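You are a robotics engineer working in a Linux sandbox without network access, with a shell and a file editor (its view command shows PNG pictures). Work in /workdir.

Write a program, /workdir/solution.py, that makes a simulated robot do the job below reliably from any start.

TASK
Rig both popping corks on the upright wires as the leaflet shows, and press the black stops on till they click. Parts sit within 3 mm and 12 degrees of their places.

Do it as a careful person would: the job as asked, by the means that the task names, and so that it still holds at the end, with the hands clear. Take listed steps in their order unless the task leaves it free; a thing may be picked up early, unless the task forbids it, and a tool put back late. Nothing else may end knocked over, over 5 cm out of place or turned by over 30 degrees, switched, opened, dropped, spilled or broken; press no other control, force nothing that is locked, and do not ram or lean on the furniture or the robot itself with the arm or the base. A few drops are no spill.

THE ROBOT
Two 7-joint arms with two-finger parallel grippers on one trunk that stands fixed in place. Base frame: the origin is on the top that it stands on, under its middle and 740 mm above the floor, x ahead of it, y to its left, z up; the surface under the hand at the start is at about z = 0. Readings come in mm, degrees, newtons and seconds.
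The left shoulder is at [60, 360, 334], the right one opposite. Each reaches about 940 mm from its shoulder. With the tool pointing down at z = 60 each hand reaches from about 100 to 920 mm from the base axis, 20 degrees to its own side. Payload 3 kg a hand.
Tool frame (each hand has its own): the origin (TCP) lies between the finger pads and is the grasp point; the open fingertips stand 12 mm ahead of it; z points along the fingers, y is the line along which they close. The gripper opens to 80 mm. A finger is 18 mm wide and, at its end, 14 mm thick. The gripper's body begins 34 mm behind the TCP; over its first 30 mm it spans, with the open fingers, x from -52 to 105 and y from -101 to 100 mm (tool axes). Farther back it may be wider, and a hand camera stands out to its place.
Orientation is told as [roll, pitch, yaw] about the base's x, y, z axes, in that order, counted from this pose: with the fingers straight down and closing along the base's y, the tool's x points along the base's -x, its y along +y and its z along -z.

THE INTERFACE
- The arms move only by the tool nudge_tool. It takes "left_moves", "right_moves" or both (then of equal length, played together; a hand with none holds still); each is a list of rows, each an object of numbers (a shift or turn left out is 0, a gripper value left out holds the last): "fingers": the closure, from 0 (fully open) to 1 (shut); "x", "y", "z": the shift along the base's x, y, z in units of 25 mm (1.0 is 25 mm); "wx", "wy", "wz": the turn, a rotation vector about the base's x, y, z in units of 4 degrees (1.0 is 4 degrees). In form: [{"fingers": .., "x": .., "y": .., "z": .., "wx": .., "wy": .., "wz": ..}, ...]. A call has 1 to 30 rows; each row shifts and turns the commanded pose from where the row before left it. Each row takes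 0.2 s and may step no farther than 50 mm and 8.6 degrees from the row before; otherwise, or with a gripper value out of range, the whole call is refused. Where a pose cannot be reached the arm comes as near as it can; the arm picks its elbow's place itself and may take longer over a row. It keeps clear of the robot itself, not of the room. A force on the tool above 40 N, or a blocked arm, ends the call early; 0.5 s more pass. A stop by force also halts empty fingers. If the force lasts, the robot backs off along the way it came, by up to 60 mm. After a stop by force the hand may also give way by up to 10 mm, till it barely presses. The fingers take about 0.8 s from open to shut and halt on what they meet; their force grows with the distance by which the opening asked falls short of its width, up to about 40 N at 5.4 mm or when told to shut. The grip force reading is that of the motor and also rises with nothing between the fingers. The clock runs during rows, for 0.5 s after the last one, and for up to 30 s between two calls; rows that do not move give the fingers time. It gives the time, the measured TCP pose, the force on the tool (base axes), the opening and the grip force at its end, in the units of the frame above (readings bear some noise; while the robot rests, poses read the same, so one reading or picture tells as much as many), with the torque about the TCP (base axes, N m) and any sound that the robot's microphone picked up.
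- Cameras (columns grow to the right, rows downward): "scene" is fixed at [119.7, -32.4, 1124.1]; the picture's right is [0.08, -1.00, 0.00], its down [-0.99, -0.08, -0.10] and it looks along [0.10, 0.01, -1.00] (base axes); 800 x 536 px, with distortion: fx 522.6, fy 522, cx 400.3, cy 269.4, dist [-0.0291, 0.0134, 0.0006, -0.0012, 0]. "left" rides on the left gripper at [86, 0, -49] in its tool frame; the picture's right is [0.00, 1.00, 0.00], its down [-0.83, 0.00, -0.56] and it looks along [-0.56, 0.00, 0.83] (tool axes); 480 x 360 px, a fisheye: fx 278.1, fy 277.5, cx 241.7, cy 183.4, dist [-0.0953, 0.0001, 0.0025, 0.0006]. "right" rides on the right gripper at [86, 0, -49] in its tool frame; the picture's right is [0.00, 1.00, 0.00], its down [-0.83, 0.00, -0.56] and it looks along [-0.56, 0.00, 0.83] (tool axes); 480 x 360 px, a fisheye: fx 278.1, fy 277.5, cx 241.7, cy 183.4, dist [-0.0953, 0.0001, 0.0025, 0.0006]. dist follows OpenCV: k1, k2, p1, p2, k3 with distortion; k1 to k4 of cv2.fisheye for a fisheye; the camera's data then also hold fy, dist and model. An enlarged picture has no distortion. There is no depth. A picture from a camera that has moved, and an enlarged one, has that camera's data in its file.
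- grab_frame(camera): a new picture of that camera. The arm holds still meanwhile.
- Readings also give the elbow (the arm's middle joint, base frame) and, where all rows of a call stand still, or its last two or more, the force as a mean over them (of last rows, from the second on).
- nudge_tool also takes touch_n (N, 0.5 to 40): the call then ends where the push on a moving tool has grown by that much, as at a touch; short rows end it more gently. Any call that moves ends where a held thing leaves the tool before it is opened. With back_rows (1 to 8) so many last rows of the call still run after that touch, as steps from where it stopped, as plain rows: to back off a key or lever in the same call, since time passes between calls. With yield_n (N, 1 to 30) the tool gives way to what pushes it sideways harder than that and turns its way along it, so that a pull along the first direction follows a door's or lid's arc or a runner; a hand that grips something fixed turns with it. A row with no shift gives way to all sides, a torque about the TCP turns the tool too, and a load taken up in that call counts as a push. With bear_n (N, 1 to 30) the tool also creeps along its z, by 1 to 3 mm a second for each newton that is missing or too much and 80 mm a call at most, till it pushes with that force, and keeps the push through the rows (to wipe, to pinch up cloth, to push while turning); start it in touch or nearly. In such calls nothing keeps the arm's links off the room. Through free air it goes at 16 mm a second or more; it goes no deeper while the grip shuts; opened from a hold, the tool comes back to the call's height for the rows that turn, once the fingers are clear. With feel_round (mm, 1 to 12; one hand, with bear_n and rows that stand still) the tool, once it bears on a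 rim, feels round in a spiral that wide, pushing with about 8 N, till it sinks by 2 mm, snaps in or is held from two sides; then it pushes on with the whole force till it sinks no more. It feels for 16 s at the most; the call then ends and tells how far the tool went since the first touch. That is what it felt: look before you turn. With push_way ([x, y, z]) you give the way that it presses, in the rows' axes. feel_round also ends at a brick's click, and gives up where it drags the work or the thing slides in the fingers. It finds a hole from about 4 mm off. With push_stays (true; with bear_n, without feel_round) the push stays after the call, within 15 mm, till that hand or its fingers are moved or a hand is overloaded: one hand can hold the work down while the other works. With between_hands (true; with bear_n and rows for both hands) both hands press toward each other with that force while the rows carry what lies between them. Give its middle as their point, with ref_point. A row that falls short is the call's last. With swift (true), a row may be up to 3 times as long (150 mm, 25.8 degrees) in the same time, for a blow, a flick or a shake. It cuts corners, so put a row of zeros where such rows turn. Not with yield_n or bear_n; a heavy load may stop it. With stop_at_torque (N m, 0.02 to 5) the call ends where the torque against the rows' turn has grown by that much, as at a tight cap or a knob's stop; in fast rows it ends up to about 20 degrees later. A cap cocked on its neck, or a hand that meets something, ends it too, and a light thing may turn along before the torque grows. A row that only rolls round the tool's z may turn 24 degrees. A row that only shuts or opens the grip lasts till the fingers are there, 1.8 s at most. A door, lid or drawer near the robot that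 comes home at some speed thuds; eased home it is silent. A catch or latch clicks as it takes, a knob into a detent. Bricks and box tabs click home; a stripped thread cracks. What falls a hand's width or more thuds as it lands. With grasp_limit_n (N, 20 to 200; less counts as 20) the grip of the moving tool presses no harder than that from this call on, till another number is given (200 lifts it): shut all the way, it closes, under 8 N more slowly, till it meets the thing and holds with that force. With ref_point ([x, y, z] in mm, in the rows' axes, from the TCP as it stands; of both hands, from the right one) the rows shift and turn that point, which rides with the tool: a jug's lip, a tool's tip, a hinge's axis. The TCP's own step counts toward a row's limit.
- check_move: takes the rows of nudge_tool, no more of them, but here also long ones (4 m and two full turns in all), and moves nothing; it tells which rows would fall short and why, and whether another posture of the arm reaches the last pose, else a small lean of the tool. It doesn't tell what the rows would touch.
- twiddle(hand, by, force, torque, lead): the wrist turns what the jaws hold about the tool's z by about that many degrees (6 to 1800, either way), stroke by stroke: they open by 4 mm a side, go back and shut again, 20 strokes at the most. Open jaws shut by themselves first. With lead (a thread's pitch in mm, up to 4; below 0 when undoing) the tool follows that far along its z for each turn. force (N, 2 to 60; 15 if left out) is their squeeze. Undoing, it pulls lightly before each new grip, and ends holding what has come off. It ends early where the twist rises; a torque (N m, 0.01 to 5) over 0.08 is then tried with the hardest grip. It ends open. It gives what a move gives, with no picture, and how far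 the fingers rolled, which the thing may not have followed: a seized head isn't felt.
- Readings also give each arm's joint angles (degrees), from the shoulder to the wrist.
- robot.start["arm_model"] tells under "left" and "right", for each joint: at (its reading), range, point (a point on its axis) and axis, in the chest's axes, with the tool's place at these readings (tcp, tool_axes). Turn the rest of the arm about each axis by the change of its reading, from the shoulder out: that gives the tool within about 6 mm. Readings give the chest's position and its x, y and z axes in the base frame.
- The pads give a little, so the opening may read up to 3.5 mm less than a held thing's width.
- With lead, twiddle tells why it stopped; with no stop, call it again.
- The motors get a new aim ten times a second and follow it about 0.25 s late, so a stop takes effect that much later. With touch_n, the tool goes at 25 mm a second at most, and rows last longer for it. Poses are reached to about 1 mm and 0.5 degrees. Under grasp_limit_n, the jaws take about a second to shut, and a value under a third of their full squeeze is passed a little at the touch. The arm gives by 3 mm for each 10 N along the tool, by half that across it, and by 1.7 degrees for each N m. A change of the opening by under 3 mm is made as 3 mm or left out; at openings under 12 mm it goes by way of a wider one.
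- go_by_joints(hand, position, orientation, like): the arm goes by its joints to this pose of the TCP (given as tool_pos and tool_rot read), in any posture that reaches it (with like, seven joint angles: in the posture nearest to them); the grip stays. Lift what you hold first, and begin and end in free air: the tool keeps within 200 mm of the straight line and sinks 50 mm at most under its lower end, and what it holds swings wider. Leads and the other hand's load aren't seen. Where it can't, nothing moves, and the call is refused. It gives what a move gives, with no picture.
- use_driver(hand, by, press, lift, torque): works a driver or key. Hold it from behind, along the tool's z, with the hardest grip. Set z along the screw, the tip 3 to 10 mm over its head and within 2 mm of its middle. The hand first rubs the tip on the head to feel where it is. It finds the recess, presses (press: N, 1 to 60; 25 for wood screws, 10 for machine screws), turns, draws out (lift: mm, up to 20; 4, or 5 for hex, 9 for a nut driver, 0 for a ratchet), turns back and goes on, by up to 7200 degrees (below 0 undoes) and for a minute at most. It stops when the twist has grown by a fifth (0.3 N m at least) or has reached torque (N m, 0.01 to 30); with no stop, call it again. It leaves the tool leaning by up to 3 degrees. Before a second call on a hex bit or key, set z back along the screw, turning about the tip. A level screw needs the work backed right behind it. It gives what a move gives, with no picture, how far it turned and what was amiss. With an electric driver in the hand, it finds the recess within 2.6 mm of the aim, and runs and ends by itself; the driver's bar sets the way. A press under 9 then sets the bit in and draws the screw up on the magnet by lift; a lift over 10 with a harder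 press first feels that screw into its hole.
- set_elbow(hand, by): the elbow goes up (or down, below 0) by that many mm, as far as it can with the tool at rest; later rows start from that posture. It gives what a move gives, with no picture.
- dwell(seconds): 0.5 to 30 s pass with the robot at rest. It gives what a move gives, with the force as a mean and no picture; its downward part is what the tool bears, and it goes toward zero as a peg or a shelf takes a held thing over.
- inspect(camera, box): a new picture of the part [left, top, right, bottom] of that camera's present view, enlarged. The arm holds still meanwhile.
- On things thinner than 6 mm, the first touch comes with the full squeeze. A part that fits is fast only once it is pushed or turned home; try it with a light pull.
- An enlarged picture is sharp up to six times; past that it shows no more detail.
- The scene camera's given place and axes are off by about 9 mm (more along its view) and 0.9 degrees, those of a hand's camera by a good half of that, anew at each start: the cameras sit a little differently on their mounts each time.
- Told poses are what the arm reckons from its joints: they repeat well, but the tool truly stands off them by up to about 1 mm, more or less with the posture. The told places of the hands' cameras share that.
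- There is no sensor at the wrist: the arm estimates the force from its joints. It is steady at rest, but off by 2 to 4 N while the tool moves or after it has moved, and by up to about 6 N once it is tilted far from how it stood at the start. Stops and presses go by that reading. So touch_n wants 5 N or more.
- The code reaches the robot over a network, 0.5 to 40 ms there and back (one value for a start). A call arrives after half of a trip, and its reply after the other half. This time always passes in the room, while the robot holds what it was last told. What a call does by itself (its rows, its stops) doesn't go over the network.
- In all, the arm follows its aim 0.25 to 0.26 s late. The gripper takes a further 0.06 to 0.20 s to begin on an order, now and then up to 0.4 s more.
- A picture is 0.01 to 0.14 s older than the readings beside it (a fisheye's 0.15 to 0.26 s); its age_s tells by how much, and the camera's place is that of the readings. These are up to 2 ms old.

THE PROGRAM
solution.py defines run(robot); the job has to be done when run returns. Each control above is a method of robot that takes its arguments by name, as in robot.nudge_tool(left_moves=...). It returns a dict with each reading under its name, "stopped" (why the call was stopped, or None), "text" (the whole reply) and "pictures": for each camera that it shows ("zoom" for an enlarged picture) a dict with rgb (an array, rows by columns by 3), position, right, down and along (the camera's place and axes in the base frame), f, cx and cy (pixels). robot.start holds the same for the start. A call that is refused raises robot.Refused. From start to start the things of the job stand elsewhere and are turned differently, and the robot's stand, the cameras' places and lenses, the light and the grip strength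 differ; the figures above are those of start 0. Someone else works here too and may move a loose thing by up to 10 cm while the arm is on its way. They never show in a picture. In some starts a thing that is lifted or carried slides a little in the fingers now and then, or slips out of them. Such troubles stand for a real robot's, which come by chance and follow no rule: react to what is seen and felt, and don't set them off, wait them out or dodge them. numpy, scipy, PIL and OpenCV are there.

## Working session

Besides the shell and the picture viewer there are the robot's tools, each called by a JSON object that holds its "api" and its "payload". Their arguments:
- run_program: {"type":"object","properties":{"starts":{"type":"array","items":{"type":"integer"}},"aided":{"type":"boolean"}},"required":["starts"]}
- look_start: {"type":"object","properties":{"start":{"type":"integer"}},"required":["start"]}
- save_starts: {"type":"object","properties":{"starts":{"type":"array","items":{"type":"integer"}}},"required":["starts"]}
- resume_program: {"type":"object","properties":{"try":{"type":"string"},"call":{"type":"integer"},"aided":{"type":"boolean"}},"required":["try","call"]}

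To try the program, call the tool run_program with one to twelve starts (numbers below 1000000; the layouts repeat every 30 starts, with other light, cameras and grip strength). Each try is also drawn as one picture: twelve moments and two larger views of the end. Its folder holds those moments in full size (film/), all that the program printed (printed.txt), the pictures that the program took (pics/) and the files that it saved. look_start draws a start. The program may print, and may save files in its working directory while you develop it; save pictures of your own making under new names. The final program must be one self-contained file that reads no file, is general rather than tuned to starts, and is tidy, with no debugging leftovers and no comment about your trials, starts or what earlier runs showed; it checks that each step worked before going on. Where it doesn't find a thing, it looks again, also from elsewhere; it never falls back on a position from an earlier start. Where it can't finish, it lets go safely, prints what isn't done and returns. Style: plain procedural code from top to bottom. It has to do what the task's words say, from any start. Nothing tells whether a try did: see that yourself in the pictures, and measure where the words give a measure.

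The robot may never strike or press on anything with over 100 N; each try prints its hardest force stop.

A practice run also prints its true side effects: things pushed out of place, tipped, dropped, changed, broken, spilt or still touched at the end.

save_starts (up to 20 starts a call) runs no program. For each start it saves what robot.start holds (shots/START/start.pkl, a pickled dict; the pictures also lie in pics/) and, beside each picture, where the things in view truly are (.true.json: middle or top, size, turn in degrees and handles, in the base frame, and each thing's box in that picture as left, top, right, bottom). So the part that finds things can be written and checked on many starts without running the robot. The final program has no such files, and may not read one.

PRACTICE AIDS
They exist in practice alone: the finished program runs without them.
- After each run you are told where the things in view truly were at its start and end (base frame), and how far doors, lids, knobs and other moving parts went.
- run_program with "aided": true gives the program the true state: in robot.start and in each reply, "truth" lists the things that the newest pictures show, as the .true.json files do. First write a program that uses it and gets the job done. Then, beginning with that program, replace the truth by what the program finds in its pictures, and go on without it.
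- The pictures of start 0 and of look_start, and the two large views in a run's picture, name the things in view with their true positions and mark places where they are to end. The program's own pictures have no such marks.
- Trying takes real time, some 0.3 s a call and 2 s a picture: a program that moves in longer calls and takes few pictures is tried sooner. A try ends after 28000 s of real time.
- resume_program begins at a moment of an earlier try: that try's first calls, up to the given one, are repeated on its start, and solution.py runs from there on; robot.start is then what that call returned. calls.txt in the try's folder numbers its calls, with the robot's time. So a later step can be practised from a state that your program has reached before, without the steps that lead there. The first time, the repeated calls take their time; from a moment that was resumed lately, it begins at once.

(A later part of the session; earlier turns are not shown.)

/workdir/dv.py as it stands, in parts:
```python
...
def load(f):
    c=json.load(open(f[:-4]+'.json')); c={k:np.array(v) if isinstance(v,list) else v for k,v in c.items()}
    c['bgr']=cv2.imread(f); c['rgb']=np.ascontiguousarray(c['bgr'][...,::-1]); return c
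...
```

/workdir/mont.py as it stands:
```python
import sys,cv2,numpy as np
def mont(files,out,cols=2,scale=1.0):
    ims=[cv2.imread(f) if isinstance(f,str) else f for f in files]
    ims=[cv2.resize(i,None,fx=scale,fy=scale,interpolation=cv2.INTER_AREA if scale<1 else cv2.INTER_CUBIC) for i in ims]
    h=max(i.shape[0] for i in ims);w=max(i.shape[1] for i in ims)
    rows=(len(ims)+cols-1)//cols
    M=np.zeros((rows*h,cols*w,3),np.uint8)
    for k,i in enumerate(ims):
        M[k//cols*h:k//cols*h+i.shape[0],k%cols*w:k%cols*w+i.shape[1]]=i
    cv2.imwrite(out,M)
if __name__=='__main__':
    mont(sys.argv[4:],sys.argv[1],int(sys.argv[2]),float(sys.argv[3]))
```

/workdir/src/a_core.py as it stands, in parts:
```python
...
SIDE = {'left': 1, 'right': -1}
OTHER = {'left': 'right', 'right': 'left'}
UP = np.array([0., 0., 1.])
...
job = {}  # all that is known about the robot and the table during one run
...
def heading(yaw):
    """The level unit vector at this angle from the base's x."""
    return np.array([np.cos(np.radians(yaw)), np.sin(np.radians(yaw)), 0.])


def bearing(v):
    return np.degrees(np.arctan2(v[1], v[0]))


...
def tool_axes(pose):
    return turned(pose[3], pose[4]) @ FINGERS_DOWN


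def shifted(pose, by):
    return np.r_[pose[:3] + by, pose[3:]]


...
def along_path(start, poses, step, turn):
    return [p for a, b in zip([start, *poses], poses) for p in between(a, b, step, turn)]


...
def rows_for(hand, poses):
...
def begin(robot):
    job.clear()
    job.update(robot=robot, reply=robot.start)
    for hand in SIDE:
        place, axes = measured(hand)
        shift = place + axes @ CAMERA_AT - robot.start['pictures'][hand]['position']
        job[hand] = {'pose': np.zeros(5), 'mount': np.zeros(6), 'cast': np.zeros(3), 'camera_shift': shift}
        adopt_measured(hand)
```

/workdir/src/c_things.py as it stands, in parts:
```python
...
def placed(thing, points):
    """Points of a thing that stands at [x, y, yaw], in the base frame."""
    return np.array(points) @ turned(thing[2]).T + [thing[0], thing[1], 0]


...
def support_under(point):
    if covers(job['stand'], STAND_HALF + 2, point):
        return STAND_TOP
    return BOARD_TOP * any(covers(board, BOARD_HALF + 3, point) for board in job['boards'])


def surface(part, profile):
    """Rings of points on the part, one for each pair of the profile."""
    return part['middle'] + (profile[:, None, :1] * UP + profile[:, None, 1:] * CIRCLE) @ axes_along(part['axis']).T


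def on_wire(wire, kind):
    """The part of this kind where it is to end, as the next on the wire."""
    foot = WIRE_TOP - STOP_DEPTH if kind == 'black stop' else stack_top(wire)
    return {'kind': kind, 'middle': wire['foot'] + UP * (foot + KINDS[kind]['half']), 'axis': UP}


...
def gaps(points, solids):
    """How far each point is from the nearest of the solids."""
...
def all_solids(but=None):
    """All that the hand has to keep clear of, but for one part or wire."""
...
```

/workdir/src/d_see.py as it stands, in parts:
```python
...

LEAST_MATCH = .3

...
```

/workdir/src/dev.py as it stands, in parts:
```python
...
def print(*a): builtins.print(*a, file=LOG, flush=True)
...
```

```bash
cd /workdir && sed -i 's/^LEAST_MATCH = .3/LEAST_MATCH = .55/' src/d_see.py && cat > src/e_plan.py <<'E'


# ---------------------------------------------------------------- planning moves

TRAVEL_HEIGHT, HOVER, OVER_TIP, SIDESTEP = 330, 60, 18, 26

# Balls that cover the hand with a margin, as x, y, z in tool axes and radius: its body, what sticks out
# of that, its flange, and the camera with its line of sight.
HAND_BALLS = ([(0, y, z, 26) for y in range(-84, 85, 21) for z in (-54, -92)]
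              + [(-39, y, z, 20) for y in (-6, 6) for z in (-57, -75)] + [(0, 65, -135, 32)]
              + [(0, 0, z, 54) for z in range(-135, -291, -31)]
              + [(95, 0, -69, 31), (65, 0, -95, 24), (64, 0, -35, 6), (48, 0, -26, 6), (34, 0, -18, 5)])


def hand_balls(narrow, wide, held=None):
    """The balls of the hand, of its fingers anywhere between two openings, and of what they hold."""
    fingers = [(x, y, z, 4) for x in (-5, 5) for y in np.linspace(narrow / 2 + 4, wide / 2 + 10.5, 4) for z in (4, -4)]
    fingers += [(0, wide / 2 + 10, -14, 11), (0, wide / 2 + 16, -27, 11)]
    balls = [HAND_BALLS, fingers, np.array(fingers) * [1, -1, 1, 1]]
    if held:
        inside = surface(held, KINDS[held['kind']]['profile'] * [.9, 1] - [0, 3.5])[:, ::6].reshape(-1, 3)
        balls.append(np.column_stack([inside, np.full(len(inside), 1.)]))
    return np.concatenate(balls)


def clearance(poses, balls, solids):
    points = np.array([pose[:3] + balls[:, :3] @ tool_axes(pose).T for pose in poses])
    return (gaps(points, solids) - balls[:, 3]).min()


def links(hand, angles):
    """A point on each joint's axis, these axes, and the tool's place and axes at the joint angles."""
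    model = job[hand]['model']
    turns = Rotation.from_rotvec(model['axis'] * (angles - model['at'])[:, None], degrees=True).as_matrix()
    spin, offset, points, axes = np.eye(3), job['chest'], [], []
    for point, axis, turn in zip(model['point'], model['axis'], turns):
        points.append(spin @ point + offset)
        axes.append(spin @ axis)
        spin = spin @ turn
        offset = points[-1] - spin @ point
    return np.array(points), np.array(axes), spin @ model['tcp'] + offset, spin @ model['tool_axes'].T


def resting_arm(hand):
    points, _, place, axes = links(hand, job[hand]['rest'])
    return [rod(points[0], points[3], 110), rod(points[3], points[5], 110), rod(place - 320 * axes[:, 2], place, 130)]


def follow(hand, state, poses, balls, solids):
    """The state, a pose and joint angles, after the way through the poses; None if that way isn't free.

    The arm is taken to move its joints as little as it can, as the robot does.
    """
    steps, angles = along_path(state[0], poses, 25, 5), state[1]
    solids = solids + resting_arm(OTHER[hand])
    if clearance(steps, balls, solids) < 0:
        return None
    low, high = job[hand]['model']['range'].T
    low, high, forearm = np.minimum(low + 8, angles - 1), np.maximum(high - 8, angles + 1), []
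    for pose in steps:
        for most in (25, 2):
            points, axes, place, frame = links(hand, angles)
            error = np.r_[(pose[:3] - place) / 1000, np.cross(frame.T, tool_axes(pose).T).sum(0) / 2]
            jacobian = np.r_[np.cross(axes, place - points).T / 1000, axes.T]
            change = np.degrees(jacobian.T @ np.linalg.solve(jacobian @ jacobian.T + 1e-5 * np.eye(6), error))
            angles = angles + change
            if np.abs(change).max() > most or (angles < low).any() or (angles > high).any():
                return None
        forearm += [*np.linspace(points[3], points[5], 6), points[5] + 60 * axes[5], points[5] - 60 * axes[5]]
    return (poses[-1], angles) if gaps(np.array(forearm), solids).min() > 75 else None


def state_of(hand):
    return job[hand]['pose'], np.array(job['reply'][hand + '_joint angles'])


def reachable(hand, poses):
    """Whether the robot's own check, which knows its body, lets the hand go through the poses."""
    steps = along_path(job[hand]['pose'], poses, 300, 40)[:30]
    return 'would fall short' not in job['robot'].check_move(**{hand + '_moves': rows_for(hand, steps)})['text']


def raised(pose):
    return np.r_[pose[:2], max(pose[2], TRAVEL_HEIGHT), pose[3:]]


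def route(start, goal):
    return [raised(start), raised(goal), goal]


def backed(pose, by=HOVER):
    return shifted(pose, -by * tool_axes(pose)[:, 2])


def in_tool(pose, part):
    axes = tool_axes(pose)
    return dict(part, middle=(part['middle'] - pose[:3]) @ axes, axis=part['axis'] @ axes)


def carried(place, axes, held):
    return dict(held, middle=place + axes @ held['middle'], axis=axes @ held['axis'])


def fingertip_drop(pitch):
    """How far under the TCP the fingertips reach, with a little to spare."""
    return 1 + 12.3 * np.cos(np.radians(pitch)) + 9 * abs(np.sin(np.radians(pitch)))


def grasp_pose(part, yaw, pitch, slide):
    """Where to hold the part, with the fingers clear of the ground and the hand's body clear of the part."""
    kind = KINDS[part['kind']]
    pose = np.r_[part['middle'] + (kind['grip'] + slide) * part['axis'], yaw, pitch]
    pose = backed(pose, max(0, -28 - surface(in_tool(pose, part), kind['profile'])[..., 2].min()))
    pose[2] = max(pose[2], support_under(part['middle']) + fingertip_drop(pitch))
    return pose


def upright(part):
    return abs(part['axis'][2]) > .7


def grasps(part, crosswise):
    """Ways to take the part, the likeliest first. Crosswise, a lying part is taken by its ends."""
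    kind, solids, found = KINDS[part['kind']], all_solids(part), []
    width = 2 * (kind['half'] if crosswise else kind['radius'])
    if upright(part):
        ways = itertools.product(range(-240, 241, 15), (0, 20, 40, 55), [0])
    else:
        yaws = bearing(part['axis']) + 90 * crosswise + np.arange(-360, 361, 180)
        slides = [-kind['grip']] if crosswise else (0, -kind['half'] / 2.5, kind['half'] / 2.5)
        ways = itertools.product(yaws[np.abs(yaws) < 270], (0, -15, 15, 30, 40), slides)
    for (yaw, pitch, slide), gap in itertools.product(ways, (5 + width / 20, 3)):
        pose, opening = grasp_pose(part, yaw, pitch, slide), min(width + 2 * gap, 80)
        room = clearance([pose], hand_balls(width, opening), solids)
        for hand in SIDE if room > .5 else ():
            cost = (abs(pitch) * .3 + abs(slide) * 3 + 8 * max(4.5 - room, 0) + 12 * (gap == 3)
                    + abs(yaw + SIDE[hand] * 20) * .03 - np.clip(SIDE[hand] * pose[1], -300, 150) * .04)
            found.append({'hand': hand, 'pose': pose, 'slide': slide, 'width': width, 'opening': opening,
                          'held': in_tool(pose, part), 'cost': cost})
    return sorted(found, key=lambda grasp: grasp['cost'])


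def after_pick(part, grasp):
    """The arm's state once it has lifted the part so, or None if it can't."""
    hand, pose = grasp['hand'], grasp['pose']
    balls, state = hand_balls(grasp['width'], grasp['opening']), state_of(hand)
    state = follow(hand, state, route(state[0], backed(pose)), balls, all_solids())
    balls = hand_balls(grasp['width'], grasp['opening'], grasp['held'])
    return state and follow(hand, state, [pose, backed(pose), raised(backed(pose))], balls, all_solids(part))


def upright_pitch(held):
    """The tool's pitch at which the held part stands upright."""
    return np.degrees(np.arctan2(held['axis'][0], -held['axis'][2]))


def holding_pose(held, yaw, foot):
    """The tool's pose at which the held part stands upright with its foot at this point."""
    pose = np.array([0, 0, 0, yaw, upright_pitch(held)])
    return shifted(pose, foot + KINDS[held['kind']]['half'] * UP - tool_axes(pose) @ held['middle'])


def threading_depth(kind):
    return STOP_DEPTH if kind == 'black stop' else KINDS[kind]['half'] + 2


def sighting_poses(over):
    return [shifted(over, side * SIDESTEP * tool_axes(over)[:, 1]) for side in (1, -1)]


def ways_to_thread(grasp, state, wire):
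    """Ways to put the held part on the wire: the part as held, top end first, the yaw and the poses."""
    hand, held, tip = grasp['hand'], grasp['held'], wire['foot'] + WIRE_TOP * UP
    solids, balls = all_solids(wire), hand_balls(grasp['width'], grasp['opening'])
    ends = [held, dict(held, axis=-held['axis'])][:1 + KINDS[held['kind']]['either_way']]
    ways = [(end, yaw) for end in ends for yaw in range(-240, 241, 15) if -92 < upright_pitch(end) < 92]
    for end, yaw in sorted(ways, key=lambda way: abs(way[1] + SIDE[hand] * 20) + abs(upright_pitch(way[0]) - 20)):
        over, down = (holding_pose(end, yaw, tip + UP * z) for z in (OVER_TIP, -threading_depth(end['kind'])))
        sights = sighting_poses(over)
        poses = route(state[0], sights[0]) + [sights[1], over, down, raised(down)]
        if clearance([down], balls, solids) > 2 and follow(hand, state, poses, balls, solids):
            yield end, yaw, poses


def direct_grasps(part, wire):
    """The grasps with which the part can go straight to the wire."""
    for grasp in grasps(part, False):
        pitch = upright_pitch(grasp['held'])
        if KINDS[part['kind']]['either_way'] or abs(pitch) < 92:
            state = after_pick(part, grasp)
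            if state and next(ways_to_thread(grasp, state, wire), None):
                yield grasp
E
python3 - <<'E'
s=open('/workdir/src/a_core.py').read()
s=s.replace("job.update(robot=robot, reply=robot.start)","job.update(robot=robot, reply=robot.start, chest=np.array(robot.start['chest position'], float))")
s=s.replace("""'camera_shift': shift}""","""'camera_shift': shift,
                     'model': {name: np.array(value) for name, value in robot.start['arm_model'][hand].items()}}""")
open('/workdir/src/a_core.py','w').write(s)
E
cat >> off.py <<'E'
def kname(n): return {'line stop':'black stop','green popping cork':'green cork','orange popping cork':'orange cork'}.get(n,n)
class Fake: pass
def fake(s):
    r=Fake();r.start=pickle.load(open(f'shots/{s}/start.pkl','rb'));begin(r);job['reply']=dict(r.start)
    job.update(stand=np.array([390,0,0.]),leaflet=np.array([900,0,0.]),wires=[],parts=[],boards=[])
    for h in SIDE: job[h]['rest']=state_of(h)[1]
    for h in SIDE:
        st=follow(h,state_of(h),[np.array([400,SIDE[h]*450,400,0,25.])],np.array([[0,0,0,0.]]),[]) 
        job[h]['rest']=st[1];setstate(h,st)
def setstate(h,st): job[h]['pose']=st[0];job['reply'][h+'_joint angles']=st[1]
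E
cat > t10.py <<'E'
exec(open('off.py').read())
fake(0);print(job['left']['rest'],job['right']['rest'])
job['stand']=np.array([390,-10,0.]);job['leaflet']=np.array([540,0,0.])
for X,lx in (([390,-10,0.],540),([290,40,0.],426),([390,90,0.],540),([390,-110,0.],540)):
  job['stand']=np.array(X);job['leaflet']=np.array([lx,X[1],0.]);job['wires']=[{'foot':f,'parts':[]} for f in placed(job['stand'],WIRES_ON_STAND)]
  for st in STEPS[:4]:
    for w,k in zip(job['wires'],st): w['parts'].append(on_wire(w,k))
  job['wires'][0]['parts'].append(on_wire(job['wires'][0],'black stop'))
  print(X)
  for wi in (1,0):
   if wi==0: job['wires'][0]['parts'].pop()
   for p,d in ((0,180),(-15,180),(0,0),(15,0),(30,0),(40,0)):
    part=dict(kind='black stop',middle=np.array([250,-150,6.3]),axis=heading(d));pose=grasp_pose(part,0,p,0)
    g=dict(hand='right',pose=pose,width=12.6,opening=24,held=in_tool(pose,part));t=time.time()
    st=after_pick(part,g)
    print(' wire',wi,p,round(upright_pitch(g['held'])),st is not None and sorted(w[1] for w in ways_to_thread(g,st,job['wires'][wi])),'%.1f'%(time.time()-t))
E
python3 t10.py
```

```text
[ -2.68 -20.89  -7.91 127.82  -6.85  97.6   -8.88] [  2.69 -21.21 -12.57 127.77  -7.98  97.83  -7.39]
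[390, -10, 0.0]
 wire 1 0 90 False 0.0
 wire 1 -15 75 False 0.0
 wire 1 0 -90 False 0.0
 wire 1 15 -75 False 0.0
 wire 1 30 -60 [-15, 135, 150, 165, 180, 195] 0.3
 wire 1 40 -50 False 0.0
 wire 0 0 90 False 0.0
 wire 0 -15 75 False 0.0
 wire 0 0 -90 False 0.0
 wire 0 15 -75 False 0.0
 wire 0 30 -60 [-15, 0, 15, 165, 180, 195, 210, 225, 240] 0.3
 wire 0 40 -50 False 0.0
[290, 40, 0.0]
 wire 1 0 90 False 0.0
 wire 1 -15 75 False 0.0
 wire 1 0 -90 False 0.0
 wire 1 15 -75 False 0.0
 wire 1 30 -60 [-15, 150, 165, 180, 195] 0.2
 wire 1 40 -50 [-15, 120, 135, 150, 165, 180, 195, 240] 0.3
 wire 0 0 90 False 0.0
 wire 0 -15 75 False 0.0
 wire 0 0 -90 False 0.0
 wire 0 15 -75 False 0.0
 wire 0 30 -60 [0, 15, 165, 180, 195, 210] 0.2
 wire 0 40 -50 [-15, 0, 15, 30, 120, 135, 150, 165, 180, 195, 210] 0.3
[390, 90, 0.0]
 wire 1 0 90 False 0.0
 wire 1 -15 75 False 0.0
 wire 1 0 -90 False 0.0
 wire 1 15 -75 False 0.0
 wire 1 30 -60 [-15, 0, 15, 90, 105, 120, 135, 150, 165, 180, 195] 0.3
 wire 1 40 -50 [0, 15, 90, 105, 120, 135, 150, 165, 180, 195, 240] 0.4
 wire 0 0 90 False 0.0
 wire 0 -15 75 False 0.0
 wire 0 0 -90 False 0.0
 wire 0 15 -75 False 0.0
 wire 0 30 -60 [15, 165, 180, 195] 0.2
 wire 0 40 -50 [120, 135, 150, 165, 180, 195] 0.3
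[390, -110, 0.0]
 wire 1 0 90 False 0.0
 wire 1 -15 75 False 0.0
 wire 1 0 -90 False 0.0
 wire 1 15 -75 False 0.0
 wire 1 30 -60 False 0.0
 wire 1 40 -50 False 0.0
 wire 0 0 90 False 0.0
 wire 0 -15 75 False 0.0
 wire 0 0 -90 False 0.0
 wire 0 15 -75 False 0.0
 wire 0 30 -60 False 0.0
 wire 0 40 -50 False 0.0
```

```bash
cd /workdir && ls -la . src runs | head -100 && wc -l src/*.py && cat src/a_core.py src/b_fit.py
```

```text
.:
total 120
drwxr-xr-x  8 agent agent 4096 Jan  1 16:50 .
drwxr-xr-x 22 root  root  4096 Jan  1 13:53 ..
-rw-r--r--  1 agent agent 2967 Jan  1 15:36 c1.py
-rw-r--r--  1 agent agent 1420 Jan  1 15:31 dv.py
-rw-r--r--  1 agent agent 1466 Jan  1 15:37 k1.py
-rw-r--r--  1 agent agent  618 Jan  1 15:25 mont.py
-rw-r--r--  1 agent agent 2104 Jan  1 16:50 off.py
drwxr-xr-x  2 agent agent 4096 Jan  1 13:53 pics
drwxr-xr-x 20 agent agent 4096 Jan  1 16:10 runs
drwxr-xr-x 32 agent agent 4096 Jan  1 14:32 shots
-rw-r--r--  1 agent agent 9989 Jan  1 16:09 solution.py
drwxr-xr-x  2 agent agent 4096 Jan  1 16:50 src
drwxr-xr-x  3 agent agent 4096 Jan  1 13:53 start0
-rw-r--r--  1 agent agent 2192 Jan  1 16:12 t1.py
-rw-r--r--  1 agent agent 1082 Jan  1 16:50 t10.py
-rw-r--r--  1 agent agent 1008 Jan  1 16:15 t2.py
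-rw-r--r--  1 agent agent 2983 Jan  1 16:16 t3.py
-rw-r--r--  1 agent agent  962 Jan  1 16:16 t4.py
-rw-r--r--  1 agent agent 1181 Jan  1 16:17 t5.py
-rw-r--r--  1 agent agent 4270 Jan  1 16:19 t6.py
-rw-r--r--  1 agent agent 1380 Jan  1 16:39 t7.py
-rw-r--r--  1 agent agent 1657 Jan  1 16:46 t8.py
-rw-r--r--  1 agent agent  541 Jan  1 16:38 t9.py
-rw-r--r--  1 agent agent  527 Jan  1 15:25 tab.py
drwxr-xr-x  2 agent agent 4096 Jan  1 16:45 v
-rw-r--r--  1 agent agent 2252 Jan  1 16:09 x1.py
-rw-r--r--  1 agent agent 3269 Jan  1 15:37 xlib.py

runs:
total 80
drwxr-xr-x 20 agent agent 4096 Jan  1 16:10 .
drwxr-xr-x  8 agent agent 4096 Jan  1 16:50 ..
drwxr-xr-x  3 agent agent 4096 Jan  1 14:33 003_start1
drwxr-xr-x  4 agent agent 4096 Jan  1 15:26 004_start22
drwxr-xr-x  4 agent agent 4096 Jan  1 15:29 005_start0
drwxr-xr-x  4 agent agent 4096 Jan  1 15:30 006_start10
drwxr-xr-x  4 agent agent 4096 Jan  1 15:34 007_start0
drwxr-xr-x  4 agent agent 4096 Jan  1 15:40 008_start0
drwxr-xr-x  4 agent agent 4096 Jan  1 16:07 009_start12
drwxr-xr-x  4 agent agent 4096 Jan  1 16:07 009_start22
drwxr-xr-x  4 agent agent 4096 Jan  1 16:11 010_start12
drwxr-xr-x  4 agent agent 4096 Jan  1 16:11 010_start13
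drwxr-xr-x  4 agent agent 4096 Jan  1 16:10 010_start14
drwxr-xr-x  4 agent agent 4096 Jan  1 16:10 010_start15
drwxr-xr-x  4 agent agent 4096 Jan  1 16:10 010_start18
drwxr-xr-x  4 agent agent 4096 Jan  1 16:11 010_start21
drwxr-xr-x  4 agent agent 4096 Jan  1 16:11 010_start29
drwxr-xr-x  4 agent agent 4096 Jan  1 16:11 010_start3
drwxr-xr-x  4 agent agent 4096 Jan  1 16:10 010_start8
drwxr-xr-x  4 agent agent 4096 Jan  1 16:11 010_start9

src:
total 56
drwxr-xr-x 2 agent agent 4096 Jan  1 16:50 .
drwxr-xr-x 8 agent agent 4096 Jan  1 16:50 ..
-rw-r--r-- 1 agent agent 7901 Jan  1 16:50 a_core.py
-rw-r--r-- 1 agent agent 5377 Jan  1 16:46 b_fit.py
-rw-r--r-- 1 agent agent 6820 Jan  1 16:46 c_things.py
-rw-r--r-- 1 agent agent 7835 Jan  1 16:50 d_see.py
-rw-r--r-- 1 agent agent  535 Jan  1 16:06 dev.py
-rw-r--r-- 1 agent agent 9184 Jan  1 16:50 e_plan.py
  194 src/a_core.py
  107 src/b_fit.py
  146 src/c_things.py
  164 src/d_see.py
   14 src/dev.py
  192 src/e_plan.py
  817 total
"""Rig both popping corks on the upright wires, in the order that the leaflet shows.

Lengths are in mm and angles in degrees, in the base frame. A tool pose is [x, y, z, yaw, pitch]:
the jaws always close along a level line. A part's pose is its middle and its axis (foot to top).
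"""
import itertools

import cv2
import numpy as np
from scipy.optimize import least_squares
from scipy.spatial.transform import Rotation

SIDE = {'left': 1, 'right': -1}
OTHER = {'left': 'right', 'right': 'left'}
UP = np.array([0., 0., 1.])
FINGERS_DOWN = np.diag([-1., 1., -1.])
CIRCLE = np.array([[np.cos(a), np.sin(a), 0.] for a in np.radians(range(0, 360, 10))])

# The hand camera as told, in tool axes: its place, and its right, down and along as columns.
CAMERA_AT = np.array([86., 0., -49.])
CAMERA_AXES = np.array([[0, 1, 0], [-.8273, 0, -.5618], [-.5618, 0, .8273]]).T

job = {}  # all that is known about the robot and the table during one run


class Setback(Exception):
    """A step didn't go as planned."""


# ---------------------------------------------------------------- geometry

def unit(v):
    return v / np.linalg.norm(v, axis=-1, keepdims=True)


def heading(yaw):
    """The level unit vector at this angle from the base's x."""
    return np.array([np.cos(np.radians(yaw)), np.sin(np.radians(yaw)), 0.])


def bearing(v):
    return np.degrees(np.arctan2(v[1], v[0]))


def turned(yaw, pitch=0.):
    """The matrix that pitches about y and then yaws about z."""
    c, s, cp, sp = np.cos(np.radians(yaw)), np.sin(np.radians(yaw)), np.cos(np.radians(pitch)), np.sin(np.radians(pitch))
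    return np.array([[c * cp, -s, c * sp], [s * cp, c, s * sp], [-sp, 0., cp]])


def axes_along(axis):
    """Some set of axes whose third is this one."""
    side = unit(np.cross(axis, [.3, .5, .8]))
    return np.column_stack([side, np.cross(axis, side), axis])


def tool_axes(pose):
    return turned(pose[3], pose[4]) @ FINGERS_DOWN


def shifted(pose, by):
    return np.r_[pose[:3] + by, pose[3:]]


def between(start, end, step, turn):
    """Evenly spaced poses that lead from start to end, the end included."""
    change = end - start
    count = int(np.ceil(max(np.linalg.norm(change[:3]) / step, np.linalg.norm(change[3:]) / turn, 1)))
    return [start + change * k / count for k in range(1, count + 1)]


def along_path(start, poses, step, turn):
    return [p for a, b in zip([start, *poses], poses) for p in between(a, b, step, turn)]


# ---------------------------------------------------------------- moving

def measured(hand):
    """The tool's place and axes by the last readings."""
    reply = job['reply']
    axes = Rotation.from_euler('xyz', reply[hand + '_tool_rot'], degrees=True).as_matrix() @ FINGERS_DOWN
    return np.array(reply[hand + '_tool_pos'], float), axes


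def grip_width(hand):
    return job['reply'][hand + '_grip_width']


def adopt_measured(hand):
    """Take the measured pose as the commanded one, as the robot does after a stop."""
    arm = job[hand]
    place, axes = measured(hand)
    yaw = bearing(axes[:, 1]) - 90
    yaw += 360 * round((arm['pose'][3] - yaw) / 360)
    pitch = np.degrees(np.arctan2(axes[2, 0], -axes[2, 2]))
    arm['pose'], arm['axes'] = np.r_[place, yaw, pitch], axes


def rows_for(hand, poses):
    rows, place, axes = [], job[hand]['pose'][:3], job[hand]['axes']
    for pose in poses:
        turn = Rotation.from_matrix(tool_axes(pose) @ axes.T).as_rotvec(degrees=True)
        rows.append(dict(zip(('x', 'y', 'z', 'wx', 'wy', 'wz'), np.r_[(pose[:3] - place) / 25, turn / 4].tolist())))
        place, axes = pose[:3], tool_axes(pose)
    return rows


def move(hand, poses, step=40, width=None, **options):
    """Go through the poses and come to rest. Gives False where the robot stopped on the way."""
    arm = job[hand]
    steps = along_path(arm['pose'], poses, step, 8) + [poses[-1]] * 2
    for first in range(0, len(steps), 30):
        rows = rows_for(hand, steps[first:first + 30])
        if width is not None:
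            rows[0]['fingers'] = 1 - width / 80
        job['reply'] = job['robot'].nudge_tool(**{hand + '_moves': rows}, **options)
        arm['pose'] = steps[first + len(rows) - 1]
        arm['axes'] = tool_axes(arm['pose'])
        place, axes = measured(hand)
        short = np.linalg.norm(place - arm['pose'][:3]) > 12 or np.abs(axes - arm['axes']).max() > .1
        if job['reply']['stopped'] or short:
            adopt_measured(hand)
            return False
    return True


def set_jaws(hand, width):
    job['reply'] = job['robot'].nudge_tool(**{hand + '_moves': [{'fingers': 1 - width / 80}]})


# ---------------------------------------------------------------- pictures

def camera_of(view, mount=None):
    """Place and axes of the view's camera. A mount shifts the told camera and turns it about the TCP."""
    mount = job[view['hand']]['mount'] if mount is None else mount
    axes = view['axes'] @ Rotation.from_rotvec(mount[3:], degrees=True).as_matrix()
    return view['place'] + axes @ (CAMERA_AT + mount[:3]), axes @ CAMERA_AXES


def project(view, points):
    eye, axes = view['camera']
    seen = (points - eye) @ axes
    return seen[..., :2] / np.maximum(seen[..., 2:], 1.) * view['f'] + view['centre']


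def on_level(view, pixels, z):
    """Where the rays of these pixels meet the level z."""
    eye, axes = view['camera']
    rays = (np.asarray(pixels) - view['centre']) / view['f'] @ axes[:, :2].T + axes[:, 2]
    return eye + rays * (z - eye[2]) / rays[..., 2:]


def tones_of(rgb, cast):
    """The logarithms of red over green, of green over blue and of the brightness, less the camera's cast."""
    return cv2.transform(np.log(np.float32(8) + rgb), np.array([[1, -1, 0], [0, 1, -1], [.3, .4, .3]])) - np.float32(cast)


def look(hand, point, radius):
    """An enlarged picture of what lies within the radius of the point."""
    place, axes = measured(hand)
    eye, camera = camera_of({'hand': hand, 'place': place, 'axes': axes})
    seen = (point - eye) @ camera
    half = max(radius * np.linalg.norm(seen) / seen[2] ** 2, .14)
    ends = seen[:2] / seen[2] + [[-half, 0], [half, 0]]
    lens = job['robot'].start['pictures'][hand]
    (left, row), (right, _) = cv2.fisheye.distortPoints(
        ends[None], np.array([[lens['f'], 0, lens['cx']], [0, lens['fy'], lens['cy']], [0, 0, 1]]), np.array(lens['dist']))[0]
    height, width = lens['rgb'].shape[:2]
    left, row = np.clip(left, 0, width - 40), np.clip(row, 10, height - 10)
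    box = [int(left), int(row) - 10, int(np.clip(right, left + 40, width)), int(row) + 10]
    picture = job['robot'].inspect(camera=hand, box=box)['pictures']['zoom']
    axes = np.column_stack([picture['right'], picture['down'], picture['along']]) @ CAMERA_AXES.T
    view = {'hand': hand, 'axes': axes, 'place': picture['position'] - axes @ CAMERA_AT + job[hand]['camera_shift'],
            'tones': tones_of(picture['rgb'], job[hand]['cast']), 'width': grip_width(hand),
            'f': picture['f'], 'centre': np.array([picture['cx'], picture['cy']])}
    view['camera'] = camera_of(view)
    return view


def viewpoint(point, distance, yaw, pitch):
    """The tool pose whose camera looks straight at the point from this distance."""
    pose = np.array([0., 0., 0., yaw, pitch])
    return shifted(pose, point - tool_axes(pose) @ (CAMERA_AT + distance * CAMERA_AXES[:, 2]))


def begin(robot):
    job.clear()
    job.update(robot=robot, reply=robot.start, chest=np.array(robot.start['chest position'], float))
    for hand in SIDE:
        place, axes = measured(hand)
        shift = place + axes @ CAMERA_AT - robot.start['pictures'][hand]['position']
        job[hand] = {'pose': np.zeros(5), 'mount': np.zeros(6), 'cast': np.zeros(3), 'camera_shift': shift,
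                     'model': {name: np.array(value) for name, value in robot.start['arm_model'][hand].items()}}
        adopt_measured(hand)


# ---------------------------------------------------------------- fitting shapes to edges
# A model takes a view and some numbers and gives pixels on the shape's edges, their normals and weights.

EDGE_CHANNELS = np.array([[1.8, 1.8, 0], [.6, -.6, 0], [0, 0, .8]])  # colour counts more than shade


def edge_strength(view, pixels, normals, blur):
    """From 0 to 1: how strongly the colour changes along the normals, and not across them."""
    slopes = view.setdefault('slopes', {})
    if blur not in slopes:
        smooth = cv2.GaussianBlur(cv2.transform(view['tones'], EDGE_CHANNELS), (0, 0), blur)
        slopes[blur] = [cv2.Sobel(smooth, -1, dx, 1 - dx, scale=blur * .31) for dx in (1, 0)]
    gx, gy = (cv2.remap(slope, pixels.astype(np.float32), None, cv2.INTER_LINEAR) for slope in slopes[blur])
    nx, ny = normals.astype(np.float32).T[..., None]
    along, across = (np.sqrt(np.einsum('ijk,ijk->ij', g, g)) for g in (gx * nx + gy * ny, gy * nx - gx * ny))
    clear = np.maximum(along - across, 0)
    return clear ** 1.5 / (clear ** 1.5 + .1)


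def normals_of(steps):
    return unit(steps)[:, ::-1] * [1, -1]


def joined(edges):
    return tuple(np.concatenate(column) for column in zip(*edges))


def line_edges(view, starts, ends, count):
    a, b = project(view, np.array(starts)), project(view, np.array(ends))
    pixels = (a[:, None] + (b - a)[:, None] * np.linspace(0, 1, count)[:, None]).reshape(-1, 2)
    return pixels, np.repeat(normals_of(b - a), count, axis=0), np.ones(len(pixels))


def ring_edges(view, points, weights):
    pixels = project(view, points)
    return pixels, normals_of(np.roll(pixels, 1, 0) - np.roll(pixels, -1, 0)), weights


def outline_edges(view, points, count):
    """The outline of the convex body that these points span."""
    pixels = project(view, points)
    middle = pixels.mean(0)
    corners = pixels[cv2.convexHull(pixels.astype(np.float32), returnPoints=False)[:, 0]] - middle
    normals = normals_of(np.roll(corners, -1, 0) - corners)
    angles = np.linspace(0, 2 * np.pi, count, endpoint=False)
    rays = np.column_stack([np.cos(angles), np.sin(angles)])
    nearness = rays @ normals.T / (normals * corners).sum(1)
    return middle + rays / nearness.max(1)[:, None], normals[nearness.argmax(1)], np.ones(count)


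def match_of(strength, weights):
    """About 1 for a whole outline and 0 for none; the lesser edges add to it or take from it."""
    return .5 + (np.minimum(strength / .6, .85 + strength * .2) - .5) @ weights / (weights == 1).sum()


def best_shift(view, edges, reach):
    """The match at the best shift of the edges in the picture, up to reach pixels, and that shift."""
    pixels, normals, weights = (column[edges[2] > 0] for column in edges)
    step = max(2, round(reach / 12))
    ticks = np.arange(-round(reach / step), round(reach / step) + 1) * step
    shifts = np.stack(np.meshgrid(ticks, ticks), -1).reshape(-1, 2)
    scores = match_of(edge_strength(view, pixels + shifts[:, None], normals, step * .6), weights)
    return scores.max(), shifts[scores.argmax()]


def match(views, model, numbers):
    """The match of the model in the worst of the views."""
    edges = [model(view, numbers) for view in views]
    return min(match_of(edge_strength(view, p[None], n, 1.2)[0], w) for view, (p, n, w) in zip(views, edges))


def refine(views, model, guess, spread, shifts, reach):
    """Pull the model onto the nearest edges. The spread tells how far each number may be from its guess."""
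    change, ones = np.zeros(len(guess)), np.eye(len(guess))
    for stage, near in enumerate(np.geomspace(reach, 2, 5)):
        numbers, offsets, slopes, misses, trust = guess + change * spread, np.linspace(-near, near, 33), [], [], []
        for view, shift in zip(views, shifts):
            pixels, normals, weights = model(view, numbers)
            shift = shift * (stage == 0)
            strength = edge_strength(view, pixels + shift + offsets[:, None, None] * normals, normals, 1.2)
            misses.append(normals @ shift + offsets[(strength * (1 - .2 * (offsets[:, None] / near) ** 2)).argmax(0)])
            trust.append(weights * strength.max(0) ** 2 / 2)
            slopes.append([((model(view, numbers + nudge * spread / 100)[0] - pixels) * normals).sum(1) * 100 for nudge in ones])
        slopes, misses, trust = np.hstack(slopes), np.hstack(misses), np.hstack(trust)
        left = 0
        for _ in range(4):
            weighed = slopes * trust / (1 + (4 * left / near) ** 2)
            step = np.linalg.solve(weighed @ slopes.T + ones, weighed @ misses - change)
            left = misses - step @ slopes
        change += step
    return guess + change * spread


def fit(views, model, guesses, reach, tries=3):
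    """Seek the model within reach pixels of the guesses, which are pairs of numbers and their spreads.

    Gives pairs of match and numbers, the best first.
    """
    sought = []
    for guess, spread in np.array(guesses, float):
        scores, shifts = zip(*(best_shift(view, model(view, guess), reach) for view in views))
        sought.append((sum(scores), guess, spread, shifts))
    sought.sort(key=lambda entry: -entry[0])
    results = [refine(views, model, *entry[1:], 4 + reach / 10) for entry in sought[:tries]]
    return sorted(((match(views, model, numbers), numbers) for numbers in results), key=lambda entry: -entry[0])
```

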